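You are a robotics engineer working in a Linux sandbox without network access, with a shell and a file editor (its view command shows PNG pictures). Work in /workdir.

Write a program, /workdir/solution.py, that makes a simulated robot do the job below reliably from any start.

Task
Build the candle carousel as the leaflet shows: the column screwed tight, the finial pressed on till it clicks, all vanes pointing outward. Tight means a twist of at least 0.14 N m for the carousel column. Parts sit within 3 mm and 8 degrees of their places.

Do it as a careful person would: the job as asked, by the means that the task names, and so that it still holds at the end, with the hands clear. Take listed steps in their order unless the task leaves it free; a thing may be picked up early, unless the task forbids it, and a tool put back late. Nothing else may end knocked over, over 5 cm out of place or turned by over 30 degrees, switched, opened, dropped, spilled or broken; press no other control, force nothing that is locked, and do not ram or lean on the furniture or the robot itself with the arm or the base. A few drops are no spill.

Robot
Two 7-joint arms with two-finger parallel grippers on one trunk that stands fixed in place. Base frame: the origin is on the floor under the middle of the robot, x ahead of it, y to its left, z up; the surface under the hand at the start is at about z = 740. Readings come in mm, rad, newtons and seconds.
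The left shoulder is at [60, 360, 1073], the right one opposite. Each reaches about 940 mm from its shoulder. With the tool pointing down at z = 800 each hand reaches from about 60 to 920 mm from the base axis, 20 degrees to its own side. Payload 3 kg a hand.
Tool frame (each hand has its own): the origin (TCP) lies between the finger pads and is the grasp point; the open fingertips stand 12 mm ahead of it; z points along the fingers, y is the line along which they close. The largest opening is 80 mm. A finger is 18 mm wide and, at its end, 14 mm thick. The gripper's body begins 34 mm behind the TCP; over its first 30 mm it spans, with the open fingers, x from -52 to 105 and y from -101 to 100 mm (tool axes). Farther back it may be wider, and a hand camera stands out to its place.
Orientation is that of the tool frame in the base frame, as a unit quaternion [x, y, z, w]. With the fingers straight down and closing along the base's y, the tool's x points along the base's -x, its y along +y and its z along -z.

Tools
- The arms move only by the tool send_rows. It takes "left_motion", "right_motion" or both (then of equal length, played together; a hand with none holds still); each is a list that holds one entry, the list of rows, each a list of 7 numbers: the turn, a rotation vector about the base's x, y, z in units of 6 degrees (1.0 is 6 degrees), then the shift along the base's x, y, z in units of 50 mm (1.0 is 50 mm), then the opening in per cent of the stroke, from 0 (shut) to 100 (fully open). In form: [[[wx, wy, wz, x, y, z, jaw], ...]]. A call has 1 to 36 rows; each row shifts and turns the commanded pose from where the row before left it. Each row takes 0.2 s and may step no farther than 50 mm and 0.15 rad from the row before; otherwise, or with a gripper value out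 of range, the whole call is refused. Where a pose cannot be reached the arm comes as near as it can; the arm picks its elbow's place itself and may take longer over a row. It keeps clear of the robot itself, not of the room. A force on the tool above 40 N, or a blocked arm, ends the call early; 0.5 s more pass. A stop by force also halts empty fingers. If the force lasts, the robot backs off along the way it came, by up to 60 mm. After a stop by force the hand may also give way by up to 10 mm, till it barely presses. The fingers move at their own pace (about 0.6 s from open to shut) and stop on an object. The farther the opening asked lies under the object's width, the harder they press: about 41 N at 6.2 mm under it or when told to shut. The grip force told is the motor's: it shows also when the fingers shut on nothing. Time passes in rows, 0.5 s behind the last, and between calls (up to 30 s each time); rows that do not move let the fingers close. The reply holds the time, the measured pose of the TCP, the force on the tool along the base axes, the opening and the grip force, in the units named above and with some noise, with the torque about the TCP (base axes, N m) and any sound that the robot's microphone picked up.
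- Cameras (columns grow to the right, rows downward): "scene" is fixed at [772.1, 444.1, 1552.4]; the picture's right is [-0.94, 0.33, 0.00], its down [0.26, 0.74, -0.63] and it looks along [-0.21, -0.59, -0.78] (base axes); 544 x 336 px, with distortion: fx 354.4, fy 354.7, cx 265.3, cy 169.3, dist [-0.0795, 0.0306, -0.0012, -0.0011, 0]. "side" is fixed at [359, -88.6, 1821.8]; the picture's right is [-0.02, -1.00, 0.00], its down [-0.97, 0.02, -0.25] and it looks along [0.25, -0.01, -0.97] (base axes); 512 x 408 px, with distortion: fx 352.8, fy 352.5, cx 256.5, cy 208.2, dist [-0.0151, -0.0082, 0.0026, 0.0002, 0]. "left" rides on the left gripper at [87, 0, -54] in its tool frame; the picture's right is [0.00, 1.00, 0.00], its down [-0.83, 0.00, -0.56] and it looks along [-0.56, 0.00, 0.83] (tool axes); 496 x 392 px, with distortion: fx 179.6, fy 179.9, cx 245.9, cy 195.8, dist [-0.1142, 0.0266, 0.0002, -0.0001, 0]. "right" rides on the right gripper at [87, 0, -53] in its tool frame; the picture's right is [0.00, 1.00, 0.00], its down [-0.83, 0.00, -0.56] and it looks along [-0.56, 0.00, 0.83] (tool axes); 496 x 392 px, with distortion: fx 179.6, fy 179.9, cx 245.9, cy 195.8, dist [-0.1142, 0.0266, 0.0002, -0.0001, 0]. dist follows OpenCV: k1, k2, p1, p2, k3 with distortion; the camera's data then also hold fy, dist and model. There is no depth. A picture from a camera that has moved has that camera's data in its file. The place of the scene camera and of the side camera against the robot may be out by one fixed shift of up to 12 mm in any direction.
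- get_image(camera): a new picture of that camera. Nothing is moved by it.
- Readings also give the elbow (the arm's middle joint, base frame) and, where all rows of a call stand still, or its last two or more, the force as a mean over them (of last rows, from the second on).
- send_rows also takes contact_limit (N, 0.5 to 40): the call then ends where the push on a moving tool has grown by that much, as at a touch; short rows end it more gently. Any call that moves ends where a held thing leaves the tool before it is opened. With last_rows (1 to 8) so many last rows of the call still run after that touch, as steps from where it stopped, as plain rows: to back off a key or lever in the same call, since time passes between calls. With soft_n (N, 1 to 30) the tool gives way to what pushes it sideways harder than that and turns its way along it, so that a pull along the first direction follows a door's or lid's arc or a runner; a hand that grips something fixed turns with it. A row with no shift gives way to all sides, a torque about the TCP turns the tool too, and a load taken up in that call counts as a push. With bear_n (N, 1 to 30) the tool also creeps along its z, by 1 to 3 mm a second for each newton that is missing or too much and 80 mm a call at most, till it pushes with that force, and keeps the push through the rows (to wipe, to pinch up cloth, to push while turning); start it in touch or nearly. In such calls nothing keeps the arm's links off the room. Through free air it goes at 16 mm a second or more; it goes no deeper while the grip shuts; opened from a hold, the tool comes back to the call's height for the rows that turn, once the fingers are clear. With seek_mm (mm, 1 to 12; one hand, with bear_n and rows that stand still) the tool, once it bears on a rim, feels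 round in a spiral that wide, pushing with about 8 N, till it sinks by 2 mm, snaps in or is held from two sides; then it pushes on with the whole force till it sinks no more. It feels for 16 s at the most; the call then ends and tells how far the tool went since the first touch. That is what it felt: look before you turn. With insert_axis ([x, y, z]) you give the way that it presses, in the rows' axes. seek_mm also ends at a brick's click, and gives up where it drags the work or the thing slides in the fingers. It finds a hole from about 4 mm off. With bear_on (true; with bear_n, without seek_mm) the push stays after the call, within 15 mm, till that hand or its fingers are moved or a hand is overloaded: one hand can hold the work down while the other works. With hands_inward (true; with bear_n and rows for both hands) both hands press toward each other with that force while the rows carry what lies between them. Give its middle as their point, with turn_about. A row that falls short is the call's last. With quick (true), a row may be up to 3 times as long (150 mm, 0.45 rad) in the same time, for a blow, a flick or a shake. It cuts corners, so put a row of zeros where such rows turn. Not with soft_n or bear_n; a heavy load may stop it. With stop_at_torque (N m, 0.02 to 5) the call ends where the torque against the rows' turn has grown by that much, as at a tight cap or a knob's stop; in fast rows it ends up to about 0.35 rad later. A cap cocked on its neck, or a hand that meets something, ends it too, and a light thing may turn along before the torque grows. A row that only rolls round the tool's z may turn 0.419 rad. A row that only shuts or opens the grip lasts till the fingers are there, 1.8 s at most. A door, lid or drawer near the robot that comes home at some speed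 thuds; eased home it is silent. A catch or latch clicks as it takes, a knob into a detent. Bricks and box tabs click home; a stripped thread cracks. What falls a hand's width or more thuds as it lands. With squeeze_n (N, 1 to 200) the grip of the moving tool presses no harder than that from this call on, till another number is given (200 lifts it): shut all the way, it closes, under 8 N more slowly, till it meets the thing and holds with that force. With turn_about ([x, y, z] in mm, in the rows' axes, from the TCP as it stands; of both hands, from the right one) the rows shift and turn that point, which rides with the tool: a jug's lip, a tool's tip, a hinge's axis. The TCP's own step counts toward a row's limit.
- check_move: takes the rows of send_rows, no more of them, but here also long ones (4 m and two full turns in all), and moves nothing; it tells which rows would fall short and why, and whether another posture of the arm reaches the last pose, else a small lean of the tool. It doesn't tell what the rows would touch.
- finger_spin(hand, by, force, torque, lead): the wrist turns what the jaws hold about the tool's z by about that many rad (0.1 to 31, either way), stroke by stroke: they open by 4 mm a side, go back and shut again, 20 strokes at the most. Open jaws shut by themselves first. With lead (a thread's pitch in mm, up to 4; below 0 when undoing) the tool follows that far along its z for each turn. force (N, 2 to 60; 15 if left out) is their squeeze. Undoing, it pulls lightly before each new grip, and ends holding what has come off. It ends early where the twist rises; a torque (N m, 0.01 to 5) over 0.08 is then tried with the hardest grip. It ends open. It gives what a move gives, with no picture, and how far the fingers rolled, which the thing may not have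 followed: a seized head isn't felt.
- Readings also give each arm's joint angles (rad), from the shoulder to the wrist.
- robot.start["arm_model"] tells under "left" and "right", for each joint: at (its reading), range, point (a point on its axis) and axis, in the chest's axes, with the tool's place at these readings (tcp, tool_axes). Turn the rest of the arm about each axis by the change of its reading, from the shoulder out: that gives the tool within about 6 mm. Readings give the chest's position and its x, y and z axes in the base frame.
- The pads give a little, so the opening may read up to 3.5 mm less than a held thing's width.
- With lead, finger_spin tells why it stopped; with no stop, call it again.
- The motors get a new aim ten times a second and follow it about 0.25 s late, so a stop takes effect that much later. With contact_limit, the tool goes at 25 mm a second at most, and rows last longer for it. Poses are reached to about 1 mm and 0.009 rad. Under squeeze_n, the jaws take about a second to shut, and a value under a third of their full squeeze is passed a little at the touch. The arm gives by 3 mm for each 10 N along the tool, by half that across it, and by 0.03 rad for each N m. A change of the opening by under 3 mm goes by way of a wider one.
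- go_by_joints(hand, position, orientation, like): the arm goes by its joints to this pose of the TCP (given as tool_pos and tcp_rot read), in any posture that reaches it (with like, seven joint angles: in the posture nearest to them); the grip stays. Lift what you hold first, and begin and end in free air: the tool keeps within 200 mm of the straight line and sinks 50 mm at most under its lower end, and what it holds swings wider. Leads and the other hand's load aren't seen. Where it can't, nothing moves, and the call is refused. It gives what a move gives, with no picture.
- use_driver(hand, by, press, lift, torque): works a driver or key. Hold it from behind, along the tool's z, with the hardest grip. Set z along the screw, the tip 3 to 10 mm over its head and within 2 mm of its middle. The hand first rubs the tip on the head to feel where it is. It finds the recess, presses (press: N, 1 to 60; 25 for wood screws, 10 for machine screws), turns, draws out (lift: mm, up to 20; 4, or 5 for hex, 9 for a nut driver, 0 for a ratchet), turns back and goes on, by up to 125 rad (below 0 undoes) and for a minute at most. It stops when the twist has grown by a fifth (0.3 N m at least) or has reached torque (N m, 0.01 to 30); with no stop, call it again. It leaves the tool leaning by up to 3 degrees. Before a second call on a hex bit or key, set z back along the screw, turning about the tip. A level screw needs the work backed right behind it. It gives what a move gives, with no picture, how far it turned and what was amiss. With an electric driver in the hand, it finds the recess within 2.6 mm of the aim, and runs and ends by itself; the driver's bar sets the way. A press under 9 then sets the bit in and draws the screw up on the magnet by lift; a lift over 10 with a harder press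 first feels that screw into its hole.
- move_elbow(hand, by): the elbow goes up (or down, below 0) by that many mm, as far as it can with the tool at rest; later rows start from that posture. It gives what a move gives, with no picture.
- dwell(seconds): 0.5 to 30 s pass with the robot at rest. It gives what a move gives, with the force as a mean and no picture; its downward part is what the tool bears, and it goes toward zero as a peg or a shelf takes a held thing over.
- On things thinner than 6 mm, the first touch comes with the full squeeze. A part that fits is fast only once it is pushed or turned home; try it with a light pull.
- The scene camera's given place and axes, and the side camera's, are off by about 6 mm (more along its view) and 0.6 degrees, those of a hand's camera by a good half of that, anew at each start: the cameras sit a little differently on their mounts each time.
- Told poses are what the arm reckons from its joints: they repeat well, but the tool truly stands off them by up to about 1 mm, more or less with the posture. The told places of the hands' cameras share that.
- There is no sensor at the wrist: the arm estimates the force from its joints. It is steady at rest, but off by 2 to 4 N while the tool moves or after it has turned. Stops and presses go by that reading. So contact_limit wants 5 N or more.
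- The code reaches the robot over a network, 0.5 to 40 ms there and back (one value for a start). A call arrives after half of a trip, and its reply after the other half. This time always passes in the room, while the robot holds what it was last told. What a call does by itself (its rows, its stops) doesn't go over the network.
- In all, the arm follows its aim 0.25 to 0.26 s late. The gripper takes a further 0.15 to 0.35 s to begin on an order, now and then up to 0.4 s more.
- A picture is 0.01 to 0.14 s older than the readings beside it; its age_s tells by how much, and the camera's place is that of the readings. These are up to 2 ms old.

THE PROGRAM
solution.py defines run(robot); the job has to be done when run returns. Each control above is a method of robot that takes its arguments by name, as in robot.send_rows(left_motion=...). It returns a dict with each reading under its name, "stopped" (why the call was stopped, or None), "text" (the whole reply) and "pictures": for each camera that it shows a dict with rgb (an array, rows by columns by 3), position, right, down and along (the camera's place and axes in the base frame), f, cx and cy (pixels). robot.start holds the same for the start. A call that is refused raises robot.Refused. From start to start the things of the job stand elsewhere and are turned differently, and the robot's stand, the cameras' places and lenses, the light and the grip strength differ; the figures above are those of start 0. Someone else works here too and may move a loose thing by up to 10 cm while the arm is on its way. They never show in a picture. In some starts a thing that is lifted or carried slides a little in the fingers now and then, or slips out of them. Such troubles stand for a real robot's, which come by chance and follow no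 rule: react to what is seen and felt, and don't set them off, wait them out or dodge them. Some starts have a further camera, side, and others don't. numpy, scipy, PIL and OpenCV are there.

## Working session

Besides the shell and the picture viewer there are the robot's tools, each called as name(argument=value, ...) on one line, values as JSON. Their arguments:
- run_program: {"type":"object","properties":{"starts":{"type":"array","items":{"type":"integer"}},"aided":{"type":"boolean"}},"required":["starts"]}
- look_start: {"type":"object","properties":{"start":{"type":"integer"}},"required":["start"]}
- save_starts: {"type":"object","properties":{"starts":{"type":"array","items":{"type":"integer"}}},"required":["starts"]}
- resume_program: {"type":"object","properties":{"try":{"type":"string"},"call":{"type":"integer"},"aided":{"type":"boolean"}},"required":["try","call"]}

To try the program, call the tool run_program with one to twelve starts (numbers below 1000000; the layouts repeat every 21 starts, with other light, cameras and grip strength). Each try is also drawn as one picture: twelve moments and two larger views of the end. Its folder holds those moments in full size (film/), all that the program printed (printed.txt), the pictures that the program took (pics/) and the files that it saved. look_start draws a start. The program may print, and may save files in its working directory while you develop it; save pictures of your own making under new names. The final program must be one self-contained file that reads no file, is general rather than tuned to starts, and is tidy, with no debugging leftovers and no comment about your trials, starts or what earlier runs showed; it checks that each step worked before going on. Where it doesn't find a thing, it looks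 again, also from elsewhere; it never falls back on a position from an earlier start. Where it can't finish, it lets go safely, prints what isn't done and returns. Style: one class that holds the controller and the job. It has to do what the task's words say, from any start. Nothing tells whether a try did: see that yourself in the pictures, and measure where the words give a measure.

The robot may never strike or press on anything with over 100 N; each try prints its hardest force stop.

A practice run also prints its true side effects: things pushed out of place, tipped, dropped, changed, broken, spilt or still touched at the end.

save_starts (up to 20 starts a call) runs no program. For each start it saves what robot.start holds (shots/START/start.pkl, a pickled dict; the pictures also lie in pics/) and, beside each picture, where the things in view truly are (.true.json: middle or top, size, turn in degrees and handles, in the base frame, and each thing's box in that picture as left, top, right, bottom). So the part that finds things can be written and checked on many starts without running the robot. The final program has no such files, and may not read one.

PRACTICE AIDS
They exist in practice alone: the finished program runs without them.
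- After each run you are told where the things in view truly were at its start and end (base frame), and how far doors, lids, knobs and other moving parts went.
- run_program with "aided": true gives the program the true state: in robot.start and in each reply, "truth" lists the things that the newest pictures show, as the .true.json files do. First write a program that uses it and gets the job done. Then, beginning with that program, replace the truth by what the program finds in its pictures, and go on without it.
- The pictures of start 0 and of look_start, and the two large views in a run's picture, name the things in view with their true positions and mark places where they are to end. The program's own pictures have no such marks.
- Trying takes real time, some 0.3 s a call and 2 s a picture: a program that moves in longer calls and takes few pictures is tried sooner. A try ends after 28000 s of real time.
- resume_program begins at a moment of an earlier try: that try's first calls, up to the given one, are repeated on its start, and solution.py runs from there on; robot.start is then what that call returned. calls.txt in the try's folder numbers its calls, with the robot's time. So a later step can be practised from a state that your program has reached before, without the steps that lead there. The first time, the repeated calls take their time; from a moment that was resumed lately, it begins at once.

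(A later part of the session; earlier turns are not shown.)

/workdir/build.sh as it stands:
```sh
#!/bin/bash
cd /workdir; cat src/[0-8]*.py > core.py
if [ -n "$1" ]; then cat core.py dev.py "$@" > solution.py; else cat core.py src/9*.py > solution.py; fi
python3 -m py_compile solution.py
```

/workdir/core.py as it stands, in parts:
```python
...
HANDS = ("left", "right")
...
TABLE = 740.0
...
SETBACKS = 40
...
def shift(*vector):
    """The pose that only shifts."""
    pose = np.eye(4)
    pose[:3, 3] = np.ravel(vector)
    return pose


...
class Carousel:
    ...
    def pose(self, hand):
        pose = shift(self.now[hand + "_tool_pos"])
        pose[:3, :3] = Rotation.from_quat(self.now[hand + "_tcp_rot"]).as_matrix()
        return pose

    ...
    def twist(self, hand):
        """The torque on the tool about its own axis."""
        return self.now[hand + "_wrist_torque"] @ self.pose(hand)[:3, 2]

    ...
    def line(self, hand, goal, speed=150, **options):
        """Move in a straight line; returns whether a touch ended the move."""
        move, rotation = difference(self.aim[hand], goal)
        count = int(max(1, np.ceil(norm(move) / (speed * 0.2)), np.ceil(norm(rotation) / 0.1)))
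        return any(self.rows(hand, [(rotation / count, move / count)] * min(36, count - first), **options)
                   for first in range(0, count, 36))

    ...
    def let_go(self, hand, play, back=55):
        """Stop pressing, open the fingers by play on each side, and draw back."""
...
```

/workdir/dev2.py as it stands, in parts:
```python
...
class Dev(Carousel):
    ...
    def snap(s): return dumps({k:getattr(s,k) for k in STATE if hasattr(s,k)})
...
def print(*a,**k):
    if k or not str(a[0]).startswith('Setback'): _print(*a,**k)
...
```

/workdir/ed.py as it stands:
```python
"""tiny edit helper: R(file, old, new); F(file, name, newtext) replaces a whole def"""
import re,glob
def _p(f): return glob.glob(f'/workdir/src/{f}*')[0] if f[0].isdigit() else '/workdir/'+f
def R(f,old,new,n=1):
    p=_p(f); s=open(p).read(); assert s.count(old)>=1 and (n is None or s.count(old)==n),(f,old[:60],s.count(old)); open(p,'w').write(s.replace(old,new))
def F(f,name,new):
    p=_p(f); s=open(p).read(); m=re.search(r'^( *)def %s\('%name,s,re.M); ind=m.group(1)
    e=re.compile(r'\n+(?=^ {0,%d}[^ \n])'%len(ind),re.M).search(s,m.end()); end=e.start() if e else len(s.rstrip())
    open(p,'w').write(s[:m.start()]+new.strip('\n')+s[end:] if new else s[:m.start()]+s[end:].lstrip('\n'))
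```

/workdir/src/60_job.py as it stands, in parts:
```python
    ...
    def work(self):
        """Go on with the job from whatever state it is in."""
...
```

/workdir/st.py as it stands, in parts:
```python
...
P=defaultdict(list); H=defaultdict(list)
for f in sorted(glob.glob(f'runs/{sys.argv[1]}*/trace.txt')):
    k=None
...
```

```bash
cd /workdir && cat src/20_vision*
```

```text
    # ------------------------------------------------------------------ vision

    def develop(self, hand, picture):
        """A picture with its camera's true place and with what may stand in its way."""
        axes = np.transpose([picture[key] for key in ("right", "down", "along")])
        tool = self.pose(hand)
        tool[:3, :3] = Rotation.from_matrix(axes @ CAMERA_MOUNT[:3, :3].T).as_matrix()
        other = OTHER[hand]
        blinds = [(tool, solid(box(*part.T), 100)) for part in gripper(self.opening(hand))[:5]]
        blinds += [(self.pose(other), solid(box(*part.T), 100)) for part in gripper(self.opening(other))]
        rgb = np.float32(picture["rgb"] / 255)
        return Record(hand=hand, rgb=rgb, tints=tints(rgb), tool=tool, blinds=blinds,
                      pose=tool @ self.camera[hand], dist=picture["dist"],
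                      focal=np.array([picture["f"], picture["fy"]]), centre=np.array([picture["cx"], picture["cy"]]))

    def look(self, hand):
        return self.develop(hand, self.call("get_image", camera=hand)["pictures"][hand])

    def calibrate(self, hand, view):
        """Find how the camera sits on its mount from where it sees the hand's own dark pads."""
        half = self.opening(hand) / 2
        sides = np.array([[1, 1, 1], [1, -1, 1]])[:, None]
        on = [(9, 7.5, -3), (9, 7.5, 2), (9, 7.5, 8), (9, 3, 8), (-6, 3, -4.5), (-6, 7, -4.5), (0, 7, -4.5)]
        beside = [(9, 11, -3), (9, 11, 2), (9, 11, 8), (9, 4, 13), (9, 7, 13), (-10, 4, -6.5), (-10, 7, -6.5)]
        trials = box(np.arange(-8, 9), np.arange(-8, 9), np.arange(-12, 13, 2))
        light = np.log(cv2.GaussianBlur(view.rgb.mean(2), (0, 0), 1) + 0.04)
        dark, bright = (sample(light, project(view, apply(view.tool, trials[:, None] + (
            (points + half * Y) * sides).reshape(-1, 3)))).mean(1) for points in (on, beside))
        edges = [((x, y, z), Y, X, X) for x, z in ((7.3, 11), (-9, -5.08)) for y in np.linspace(3.5, 7, 5)]
        edges += [((9, 9.3, z), Z, X, X) for z in np.linspace(-3, 7, 10)]
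        edges = np.array(edges, float) + [half * Y, 0 * Y, 0 * Y, 0 * Y]
        edges = np.concatenate([edges, edges * [1, -1, 1]])
        pads = Record(contrast="table", solids=[], edges=edges, owner=np.zeros(len(edges)),
                      tinted=np.zeros(len(edges), bool), middle=np.zeros(3), fold=1)
        seen = Record(kind=pads, pose=view.tool @ shift(trials[np.argmax(bright - dark)]))
        self.fit(seen, [Record(**{**vars(view), "blinds": []})], [9, 9, 9, 1e-5, 1e-5, 1e-5], (3, 2, 1.5, 1.5))
        self.camera[hand] = shift(-apply(inverse(view.tool), seen.pose[:3, 3])) @ self.camera[hand]

    def square_cameras(self, views, things):
        """Turn each camera about its pads until all views agree on where the things stand."""
        slopes, errors = [np.eye(6) * 60], [np.zeros(6)]
        for thing in things:
            pose, rows = thing.pose, []
            for view in views:
                self.fit(thing, [view], RESTING, (4, 2, 1.5))
                middle = apply(thing.pose, thing.kind.middle)
                ray = middle - view.pose[:3, 3]
                if self.judge(thing, [view]).score > 0.6 and unit(ray)[2] < -0.6:
                    swing = np.cross(view.tool[:3, :3].T, middle - view.tool[:3, 3])
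                    swing = (swing - swing[:, 2:] * ray / ray[2])[:, :2].T
                    rows.append(np.c_[swing * (view.hand == "left"), swing * (view.hand == "right"), -middle[:2]])
                thing.pose = pose
            if rows:
                rows = np.vstack(rows - np.mean(rows, axis=0))
                slopes.append(rows[:, :6])
                errors.append(rows[:, 6])
        slopes, errors = np.vstack(slopes), np.concatenate(errors)
        turns = least_squares(lambda x: slopes @ x / 400 - errors, np.zeros(6), loss="soft_l1", f_scale=0.5).x / 400
        for hand, rotation in zip(HANDS, turns.reshape(2, 3)):
            self.camera[hand] = turn(rotation) @ self.camera[hand]
        for view in views:
            view.pose = view.tool @ self.camera[view.hand]

    def blinds(self, view, ignored):
        return view.blinds + [(thing.pose, part) for thing in self.things if thing is not ignored
                              for part in thing.kind.solids]

    def in_sight(self, view, points, ignored=None):
        pixels = project(view, points)
        seen = np.all((pixels > 4) & (pixels < np.array(view.rgb.shape[1::-1]) - 5), 1)
        for pose, part in self.blinds(view, ignored):
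            if seen.any():
                back = inverse(pose)
                seen[seen] = ~screened(apply(back, view.pose[:3, 3]), apply(back, points[seen]), part, 0.5)
        return seen

    def edges(self, thing, view):
        """The thing's edges that the view shows, with normals in the picture that point outward."""
        kind, eye = thing.kind, apply(inverse(thing.pose), view.pose[:3, 3])
        points, tangents, first, second = np.moveaxis(kind.edges, 1, 0)
        rays = unit(eye - points)
        facing = np.sum(rays * first, 1), np.sum(rays * second, 1)
        outline = facing[0] * facing[1] <= 0
        sharp = (np.sum(first * second, 1) < 0.6) | (kind.owner >= len(kind.solids))
        shown = outline | (sharp & (np.minimum(*facing) > 0.2))
        for i, part in enumerate(kind.solids):
            others = shown & (kind.owner != i)
            shown[others] = ~screened(eye, points[others] + 0.3 * rays[others], part, -0.1)
            if i in kind.owner[kind.tinted]:
                outline[others] &= ~screened(eye, points[others] - 200 * rays[others], part, -0.1)
        outline &= kind.tinted
        expected = np.sum(shown & outline)
        shown[shown] = self.in_sight(view, apply(thing.pose, points[shown] + 2 * rays[shown]), thing)
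        outward = np.cross(tangents, rays)
        tangents = tangents * np.where(np.sum(outward * (first + second), 1) < 0, -1, 1)[:, None]
        points, ahead = apply(thing.pose, points[shown]), apply(thing.pose, (points + 0.1 * tangents)[shown])
        pixels = project(view, points)
        normals = unit(project(view, ahead) - pixels)[:, ::-1] * [-1, 1]
        return Record(points=points, pixels=pixels, normals=normals, outline=outline[shown], expected=expected,
                      marked=kind.owner[shown] >= len(kind.solids))

    def fit(self, thing, views, slack, reaches=(6, 6, 3, 3, 1.5, 1.5), axes=np.eye(3), helpers=()):
        """Move a thing's pose until its edges, and those of the helpers that ride on it, lie on those of the pictures.

        slack tells how far it may shift along and turn about each of the axes.
        """
        scale = np.kron(np.eye(2), axes) * slack
        gone, across, starts = np.zeros(6), thing.pose[:3, 1], [helper.pose for helper in helpers]
        for reach in reaches:
            middle = apply(thing.pose, thing.kind.middle)
            rows = [np.zeros((0, 7))]
            for part, view in itertools.product([thing, *helpers], views):
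                edges = self.edges(part, view)
                if len(edges.points):
                    offset, contrast = strongest_edges(view, edges, reach, part.kind.contrast)
                    moved = project(view, edges.points[:, None] + 0.1 * np.eye(3)) - edges.pixels[:, None]
                    slope = 10 * np.sum(moved * edges.normals[:, None], 2)
                    slope = np.c_[slope, np.cross(edges.points - middle, slope)] @ scale
                    rows.append(np.c_[slope, offset][contrast > 0.08])
            slopes, offsets, step = np.vstack(rows)[:, :6], np.vstack(rows)[:, 6], np.zeros(6)
            for width in (reach, reach / 2, reach / 3, reach / 4, reach / 4):
                weights = 1 / (width ** 2 + (offsets - slopes @ step) ** 2) / 4
                step = np.linalg.solve(slopes.T @ (slopes * weights[:, None]) + np.eye(6),
                                       slopes.T @ (weights * offsets) - gone)
            gone += step
            move, rotation = (scale @ step).reshape(2, 3)
            for part in (thing, *helpers):
                part.pose = shift(middle + move) @ turn(rotation) @ shift(-middle) @ part.pose
        for helper, start in zip(helpers, starts):
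            helper.pose = start
        if thing.kind.fold == 0:
            thing.pose = frame(thing.pose[:3, 3], thing.pose[:3, 2], across)

    def judge(self, thing, views):
        """How well the pictures bear a pose out: by colour and edges, by the marks alone, and whether they deny it."""
        colour, edge, marked, expected = [], [], [], []
        for view in views:
            edges = self.edges(thing, view)
            expected.append(edges.expected)
            if len(edges.points):
                pixels, normals = edges.pixels[edges.outline], edges.normals[edges.outline]
                tint = view.tints[thing.kind.contrast]
                colour += list(ramp(sample(tint, pixels - 1.2 * normals) - sample(tint, pixels + 2.2 * normals), 0, 1))
                offset, contrast = strongest_edges(view, edges, 1.5, thing.kind.contrast)
                found = ramp(contrast, 0.04, 0.2) * (1 - ramp(np.abs(offset), 0.3, 1.2))
                edge += list(found[edges.outline])
                marked += list(found[edges.marked])
        count = max(len(colour), 0.5 * max(expected), 1)
        total = (sum(colour) + sum(edge)) / 2
        return Record(score=total / count, colour=sum(colour) / count, marks=sum(marked) / max(len(marked), 10),
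                      denied=len(colour) > 15 and total < 0.3 * len(colour))

    def covered(self, view, things=()):
        """The pixels taken up by the hands and by the given things."""
        mask = np.zeros(view.rgb.shape[:2], np.uint8)
        for pose, part in view.blinds + [(thing.pose, part) for thing in things for part in thing.kind.solids]:
            points = part.corners
            if len(points) == 8:
                points = np.linspace(points[:, None], points[None], 17).reshape(-1, 3)
            points = apply(pose, points)
            points = points[unit(points - view.pose[:3, 3]) @ view.pose[:3, 2] > 0.3]
            if len(points) > 2:
                cv2.fillConvexPoly(mask, cv2.convexHull(np.int32(project(view, points) * 8)), 1, shift=3)
        return cv2.dilate(mask, np.ones((3, 3), np.uint8)) > 0

    def beyond_table(self, view):
        """The pixels whose rays miss the table."""
        height, width = view.rgb.shape[:2]
        spots = onto_level(view, box(np.arange(4, height, 8), np.arange(4, width, 8), [0])[:, 1::-1], TABLE)
        missed = KDTree(self.table).query(spots)[0].reshape(len(range(4, height, 8)), -1) > 10
        return cv2.resize(np.float32(missed), (width, height)) > 0.5

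    def misfit(self, kind, poses, fields):
        """A rough cost for many poses: the corners should lie in the colour, the outermost on its border."""
        points = np.einsum("nij,kj->nki", poses[:, :3, :3], kind.core) + poses[:, None, :3, 3]
        total = np.maximum(0, TABLE - 2 - points[..., 2].min(1)) / 5
        for view, field in fields:
            pixels = project(view, points).astype(np.float32)
            outside, inside, hidden = np.moveaxis(sample(field, pixels, 1.0), -1, 0)
            extreme = np.argmax(pixels @ COMPASS, 1)
            loose = np.take_along_axis((inside + outside) * (1 - hidden), extreme, 1).mean(1)
            total = total + ((outside - 0.7) * (1 - hidden)).mean(1) + loose
        return total

    def clues(self, kind, views, area, tumbled):
        """Where unexplained colour of a kind may stand in the area, and each view's distances to its borders."""
        rest = np.mean([apply(rest, kind.middle)[2] for rest in kind.rests])
        heights = TABLE + (np.arange(6, 190, 6) if tumbled else np.array([rest]))
        fields, seeds = [], [np.zeros((0, 3))]
        for view in views:
            alike = [thing for thing in self.things if thing.kind.tint == kind.tint or thing.kind is LEAFLET]
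            hidden = self.covered(view, alike) | self.beyond_table(view)
            mask = (view.tints[kind.tint] > 0.5) & ~hidden
            mask &= ~(self.covered(view, self.loose(BASE)) & (view.tints["brown"] > 0.1))
            pixels = np.argwhere(cv2.blur(np.float32(mask), (3, 3)) > 0.6)[::2, ::-1]
            if not len(pixels):
                continue
            spots = np.vstack([onto_level(view, pixels, height) for height in heights])
            seeds.append(spots[area(spots)])
            if len(seeds[-1]):
                size = 0.15 * kind.size * view.focal[0] / np.median(norm(seeds[-1] - view.pose[:3, 3]))
                outside, inside = (np.minimum(cv2.distanceTransform(np.uint8(side), cv2.DIST_L2, 3) / size, 1)
                                   for side in (~(mask | hidden), mask))
                fields.append((view, np.dstack([outside, inside, np.float32(hidden)])))
        seeds = thin(np.vstack(seeds), kind.size / (12 if tumbled else 6))
        if tumbled and len(seeds):
            outside, _, hidden = np.moveaxis([sample(field, project(view, seeds), 1.0) for view, field in fields], -1, 0)
            seeds = seeds[(np.sum((outside < 0.1) & (hidden < 0.5), 0) > 1) & (np.max(outside * (1 - hidden), 0) < 0.4)]
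        return seeds, fields

    def discover(self, kind, views, area, tumbled, misses):
        """A new thing of a kind where area(points) holds, or None. Unless tumbled, it rests on the table.

        Poor matches are added to misses, and their places aren't tried again.
        """
        seeds, fields = self.clues(kind, views, area, tumbled)
        for _ in range(12 - len(misses)):
            for miss in misses:
                seeds = seeds[norm(seeds[:, :2] - miss.seed[:2]) > kind.size / 3]
            if not len(seeds):
                break
            thing = self.best_match(kind, seeds, fields, tumbled)
            middle = apply(thing.pose, kind.middle)
            known = any(norm(apply(other.pose, kind.middle) - middle) < 10 for other in self.things if other.kind is kind)
            if known or not area(middle) or not self.is_borne(thing):
                thing.score = 0.0
            if thing.score > PLAUSIBLE:
                return thing
            misses.append(thing)
        return None

    def is_borne(self, thing):
        """Whether a thing would lie on the table or on something known, and not in the air or in the table."""
        skin = apply(thing.pose, thing.kind.skin)
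        others = [apply(other.pose, other.kind.skin) for other in without(self.things, thing, *self.loose(LEAFLET))]
        height = skin[:, 2].min() - TABLE
        return height > -4 and (height < 8 or any(KDTree(points).query(skin)[0].min() < 12 for points in others))

    def best_match(self, kind, seeds, fields, tumbled):
        """Try many poses about the most promising seed, improve them by chance steps, and fit the best."""
        if tumbled:
            places = seeds[self.random.integers(len(seeds), size=6000)]
            poses = np.tile(np.eye(4), (len(places), 1, 1))
            poses[:, :3, :3] = Rotation.random(len(places), self.random).as_matrix()
            poses[:, :3, 3] = places - poses[:, :3, :3] @ kind.middle
        else:
            rests = np.array([turn(Z * yaw) @ rest for rest in kind.rests
                              for yaw in (deg(np.arange(0, 360, 20)) if kind.fold in (1, 2) else [0])])
            rests[:, :2, 3] = -(rests[:, :2, :3] @ kind.middle)
            places = np.repeat(seeds * [1, 1, 0] + TABLE * Z, len(rests), 0)
            poses = np.tile(rests, (len(seeds), 1, 1))
            poses[:, :3, 3] += places
        costs = self.misfit(kind, poses, fields)
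        first = np.argmin(costs)
        guess = apply(poses[first], kind.core)
        fields = sorted(fields, key=lambda pair: (sample(pair[1], project(pair[0], guess), 1.0)[:, 2].mean() - 1)
                        / norm(pair[0].pose[:3, 3] - places[first]))[:4]
        near = norm(places - places[first]) < 0.5 * kind.size
        poses = poses[near][np.argsort(costs[near])[:240]]
        freedom = np.ones(6) if tumbled else np.array([1, 1, 0, 0, 0, 1.0])
        poses = self.climb(lambda trials: self.misfit(kind, trials, fields), poses, kind.middle,
                           freedom * np.repeat([0.05 * kind.size, 0.25], 3), 2 if tumbled else 1)
        views, matches = [view for view, _ in fields], []
        for pose in poses:
            if len(matches) < 4 and all(apart(kind, pose, match.first) > 0.12 * kind.size for match in matches):
                match = Record(kind=kind, pose=pose, first=pose, seed=places[first], tumbled=tumbled)
                self.fit(match, views, FREE if tumbled else RESTING, (4, 3, 2, 1.5))
                match.score = self.judge(match, views).score
                matches.append(match)
        best = max(matches, key=lambda match: match.score)
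        self.try_reversed(best, views, FREE if tumbled else RESTING)
        return self.steadied(best, views) if tumbled else best

    def steadied(self, match, views):
        """A tumbled match, laid in one of its kind's ways of resting if that fits nearly as well."""
        kind, middle, matches = match.kind, apply(match.pose, match.kind.middle), [(0, match)]
        if kind.fold == 0:
            match.pose = frame(match.pose[:3, 3], match.pose[:3, 2], np.cross(match.pose[:3, 2], Z) + 1e-6 * Y)
        for rest in kind.lies:
            (a, b), (c, d) = match.pose[:2, :3] @ rest[:2, :3].T
            attitude = turn(Z * np.arctan2(c - b, a + d)) @ rest
            for on_table in (True, False) if kind.fold != 1 else (True,):
                pose = shift((middle - apply(attitude, kind.middle)) * [1, 1, not on_table] + on_table * TABLE * Z) @ attitude
                if apart(kind, pose, match.pose) < (0.1 if kind is VANE else 0.5) * kind.size:
                    level = Record(**{**vars(match), "pose": pose, "tumbled": not on_table})
                    self.fit(level, views, RESTING if on_table else LEVEL, (4, 3, 2, 1.5))
                    level.score = self.judge(level, views).score
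                    matches.append((0.03 if kind is VANE else 0.05 + 0.04 * on_table, level))
        return max(matches, key=lambda pair: pair[0] + pair[1].score)[1]

    def try_reversed(self, thing, views, slack):
        """A vane looks much the same with tenon and top exchanged; turn it over if that fits better."""
        if thing.kind is not VANE or (thing.pose[2, 2] > 0.99 and slack is not FREE):
            return False
        pose, score = thing.pose, self.judge(thing, views).score
        thing.pose = pose @ shift(0, 0, 48) @ turn(X * np.pi)
        self.fit(thing, views, slack, (4, 3, 2, 1.5))
        other = self.judge(thing, views).score
        if other > score and apply(thing.pose, VANE.corners)[:, 2].min() > TABLE - 4:
            thing.score = other
            return True
        thing.pose = pose
        return False

    def climb(self, cost, poses, pivot, stride, effort):
        """Lower the cost of poses by ever smaller chance steps, dropping the worse ones; the best come first."""
        for keep, size in ((240, 1), (120, 0.8), (60, 0.6), (40, 0.45), (24, 0.3), (16, 0.2), (16, 0.1)):
            poses = poses[np.argsort(cost(poses))[:keep]]
            for _ in range(effort):
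                steps = self.random.normal(size=(len(poses), 720 * effort // keep, 6)) * size * stride
                steps[:, 0] = 0
                trials, steps = np.repeat(poses, steps.shape[1], 0), steps.reshape(-1, 6)
                trials[:, :3, 3] += trials[:, :3, :3] @ pivot + steps[:, :3]
                trials[:, :3, :3] = Rotation.from_rotvec(steps[:, 3:]).as_matrix() @ trials[:, :3, :3]
                trials[:, :3, 3] -= trials[:, :3, :3] @ pivot
                best = np.argmin(cost(trials).reshape(len(poses), -1), 1)
                poses = trials.reshape(len(poses), -1, 4, 4)[np.arange(len(poses)), best]
        return poses[np.argsort(cost(poses))]

    def find_leaflet(self, views):
        """Find the standing leaflet by what is printed on it."""
        layers = [np.dstack([cv2.GaussianBlur(view.rgb.mean(2), (0, 0), 1), np.float32(~self.covered(view))])
                  for view in views]

        def cost(poses, step):
            spots = box(np.arange(8, 292, step), np.arange(-200, 201, step), [0])
            depth = (1 - norm((spots[:, None, :2] - PRINTS[:, :2]) / PRINTS[:, 2:4])) * PRINTS[:, 2:4].min(1)
            darkness = np.max(ramp(depth, -step / 2, step / 2) * PRINTS[:, 4], 1)
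            points = np.einsum("nij,kj->nki", poses[:, :3, :3], apply(SHEET, spots)) + poses[:, None, :3, 3]
            total = 0
            for view, layer in zip(views, layers):
                light, seen = np.moveaxis(sample(layer, project(view, points)), -1, 0)
                count = seen.sum(1, keepdims=True) + 1e-3
                one, other = (seen * (x - np.sum(seen * x, 1, keepdims=True) / count) for x in (light, darkness))
                total = total + np.sum(one * other, 1) / (norm(one) * norm(other) + 1) * seen.mean(1)
            return total

        poses = np.array([shift(x, y, TABLE) @ turn(Z * yaw) for x, y, yaw in
                          box(np.arange(600, 1050, 18), np.arange(-600, 300, 18), deg([-8, 0, 8]))])
        poses = poses[np.argsort(cost(poses, 18))[:20]]
        pose = self.climb(lambda trials: cost(trials, 9), poses, np.zeros(3), [10, 10, 0, 0, 0, 0.06], 1)[0]
        return Record(kind=LEAFLET, pose=pose, score=1.0)


    def map_table(self, views):
        """Note the table's extent; returns points in all that stands on it, where no view sees through to the table.

        What is bulky and reaches the top of the grid is taken to be tall.
        """
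        grid = box(np.arange(200, 1100, 10), np.arange(-900, 700, 10), TABLE + np.array([0, 10, 30, 50, 70]))
        grid, votes = grid.reshape(90, 160, 5, 3), 0
        for view in views:
            table = cv2.morphologyEx(view.tints["table"], cv2.MORPH_OPEN, np.ones((11, 11), np.uint8))
            free = np.float32(~self.covered(view))
            votes = votes + sample(np.dstack([table * free, free]), project(view, grid))
        clear, seen = np.moveaxis(votes, -1, 0)
        _, labels = cv2.connectedComponents(np.uint8(clear[..., 0] > 0.5 * seen[..., 0] + 0.1))
        cells = np.argwhere(labels == np.argmax(np.bincount(labels[labels > 0])))
        table = cv2.fillConvexPoly(np.zeros(labels.shape, np.uint8), cv2.convexHull(np.int32(cells[:, ::-1])), 1)
        table = cv2.erode(table, np.ones((5, 5), np.uint8), borderValue=0) > 0
        self.table = grid[table, 0]
        filled = np.logical_and.accumulate((clear < 0.5) & (seen > 1.5), axis=2) & table[..., None]
        bulky = cv2.morphologyEx(np.uint8(filled[..., -1]), cv2.MORPH_OPEN, np.ones((4, 4), np.uint8)) > 0
        above = thin(grid[bulky, -1], 20) + np.arange(30, 200, 30)[:, None, None] * Z
        return np.vstack([grid[:, :, 1:][filled[..., 1:]], *above])
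```

```bash
cd /workdir && python3 - <<'E'
from ed import *
F('10','twist','')
R('dev2.py',"    def snap(s):","    def twist(s,hand): return s.now[hand + '_wrist_torque'] @ s.pose(hand)[:3, 2]\n    def snap(s):")
R('20','''score=1.0)


    def map_table''','''score=1.0)

    def map_table''')
F('60','withdraw','''
    def attempt(self, step, *arguments):
        """Take a step; where it goes wrong, say why and return False."""
        try:
            step(*arguments)
        except (RuntimeError, ValueError, self.robot.Refused) as setback:
            print(f"Setback: {setback}.")
            self.streak += 1
            return False
        return True

    def withdraw(self):
        """Leave both hands empty and clear of the work, as far as that can be."""
        self.attempt(self.recover)
        for hand in HANDS:
            if self.held[hand]:
                self.attempt(self.lower, hand)
            self.attempt(self.park, hand)
''')
R('60','''        for _ in range(SETBACKS):
            try:
                self.work()
                break
            except (RuntimeError, self.robot.Refused) as setback:
                print(f"Setback: {setback}.")
                self.streak += 1
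        self.withdraw()
''','''        checked = any(self.attempt(self.work) for _ in range(SETBACKS))
        self.withdraw()
''')
R('60','''["the finial's click"] * (not self.clicked)
''','''["the finial's click"] * (not self.clicked)
        undone += ["the last look at the carousel"] * (not checked)
''')
R('50','''    def set_aside(self, thing):''','''    def lower(self, hand):
        """As a last resort, set what the hand holds down on whatever is under it."""
        self.line(hand, shift(0, 0, TABLE + 10 - self.aim[hand][2, 3]) @ self.aim[hand], 25, contact_limit=6)
        self.let_go(hand, 5)

    def set_aside(self, thing):''')
E
./build.sh; tail -50 src/60_job.py; sed -n 80,120p dev2.py; cat mk.py
```

```text
            if not self.held[hand] and self.busy[hand]:
                self.let_go(hand, 4)
        for hand in HANDS:
            if self.held[hand]:
                self.line(hand, shift(0, 0, 15) @ self.aim[hand], 40)
                self.put_down(hand)

    def work(self):
        """Go on with the job from whatever state it is in."""
        self.recover()
        if not self.base.thing or self.streak % 4 == 3:
            self.survey(twist=0.1 * self.streak)
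        if any(part.score < PLAUSIBLE for part in [self.base.thing] + self.riders(self.base.thing)):
            self.find_carousel()
        if not any(place.thing for place in self.places) and self.streak < 6:
            self.make_room()
        while place := self.next_place():
            self.mount(place)
            self.streak = 0
        if not self.audit():
            raise RuntimeError("not all parts are seen in their places")

    def build(self):
        for hand in HANDS:
            self.calibrate(hand, self.develop(hand, self.robot.start["pictures"][hand]))
        self.list_places()
        checked = any(self.attempt(self.work) for _ in range(SETBACKS))
        self.withdraw()
        undone = [place.kind.name for place in self.places if not place.thing]
        undone += ["tightening the column"] * (not self.tight) + ["the finial's click"] * (not self.clicked)
        undone += ["the last look at the carousel"] * (not checked)
        print("Not done: " + ", ".join(undone) + "." if undone else "The carousel is built.")

    def attempt(self, step, *arguments):
        """Take a step; where it goes wrong, say why and return False."""
        try:
            step(*arguments)
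        except (RuntimeError, ValueError, self.robot.Refused) as setback:
            print(f"Setback: {setback}.")
            self.streak += 1
            return False
        return True

    def withdraw(self):
        """Leave both hands empty and clear of the work, as far as that can be."""
        self.attempt(self.recover)
        for hand in HANDS:
            if self.held[hand]:
                self.attempt(self.lower, hand)
            self.attempt(self.park, hand)
            if not hasattr(e,'told'): e.told=1; s.say('SETBACK',e)
            raise
        finally: s.depth-=1; s.stack.pop()
    setattr(Dev,name,f)
for _n in 'survey make_room mount search find_carousel take put_down set_aside pass_on insert screw regrip index_hub confirm audit'.split(): _trace(_n)
_settle=Dev.settle
def _s(s,h,goal,*a):
    _settle(s,h,goal,*a); s.say('settled',difference(s.pose(h),goal)[0])
Dev.settle=_s
_line=Dev.line
def _l(s,h,goal,*a,**k):
    r=_line(s,h,goal,*a,**k)
    if 'contact_limit' in k and s.stack[-1:]==['insert'] and a and a[0]<20: s.say('pressed',r,'short',difference(goal,s.pose(h))[0],'z %.1f'%s.held[h].pose[2,3],'F',s.now[h+'_ft_force'])
    return r
Dev.line=_l
def STOP(s,place): return False
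_print=print
def print(*a,**k):
    if k or not str(a[0]).startswith('Setback'): _print(*a,**k)
def run(robot):
    s=Dev(robot)
    try: s.build()
    except KeyboardInterrupt: print('stopped as planned')
    except Exception: print(traceback.format_exc()[-1200:])
    s.say('end, wall %.0f'%(time.time()-s.t0)); s.snaps[s.n]=s.snap(); s.save()
"""mk.py [-r RUN CALL] [-s 'stop expr'] [-n setbacks] [extra.py]: dev build"""
import sys,os,pickle,glob,base64,zlib
os.system('cd /workdir; cat src/[0-8]*.py > core.py')
a=sys.argv[1:]; out=open('/workdir/core.py').read()+open('/workdir/dev2.py').read()
while a:
    x=a.pop(0)
    if x=='-r':
        run,n=a.pop(0),int(a.pop(0)); S=pickle.load(open(sorted(glob.glob(f'/workdir/runs/{run}*/snaps.pkl'),key=len)[0],'rb'))
        out+='RESUME=(%d,%r)\n'%(n,base64.b64encode(zlib.compress(S[n])))
    elif x=='-s': out+='def STOP(s,place): return %s\n'%a.pop(0)
    elif x=='-n': out+='SETBACKS=%s\n'%a.pop(0)
    else: out+=open(x).read()
open('/workdir/solution.py','w').write(out); compile(out,'s','exec')
import subprocess; subprocess.run(['python3','-c','import solution'],cwd='/workdir',check=True); print('imports ok')
```

```bash
cd /workdir && python3 mk.py && cat > chk.py <<'E'
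"""chk.py RUN: short per-start report from dev traces"""
import sys,glob,re
for d in sorted(glob.glob(f'/workdir/runs/{sys.argv[1]}_*'),key=lambda d:int(d.split('start')[-1])):
    print('==',d.split('/')[-1],open(d+'/printed.txt').read().strip()[-300:].replace('\n',' | '))
    try:
        for l in open(d+'/trace.txt'):
            if 'SETBACK' in l or 'REFUSED' in l or 'thud' in l or 'set_aside' in l: print('  ',re.sub(' +',' ',l.strip())[:120])
    except FileNotFoundError: pass
E
```

```text
imports ok
```

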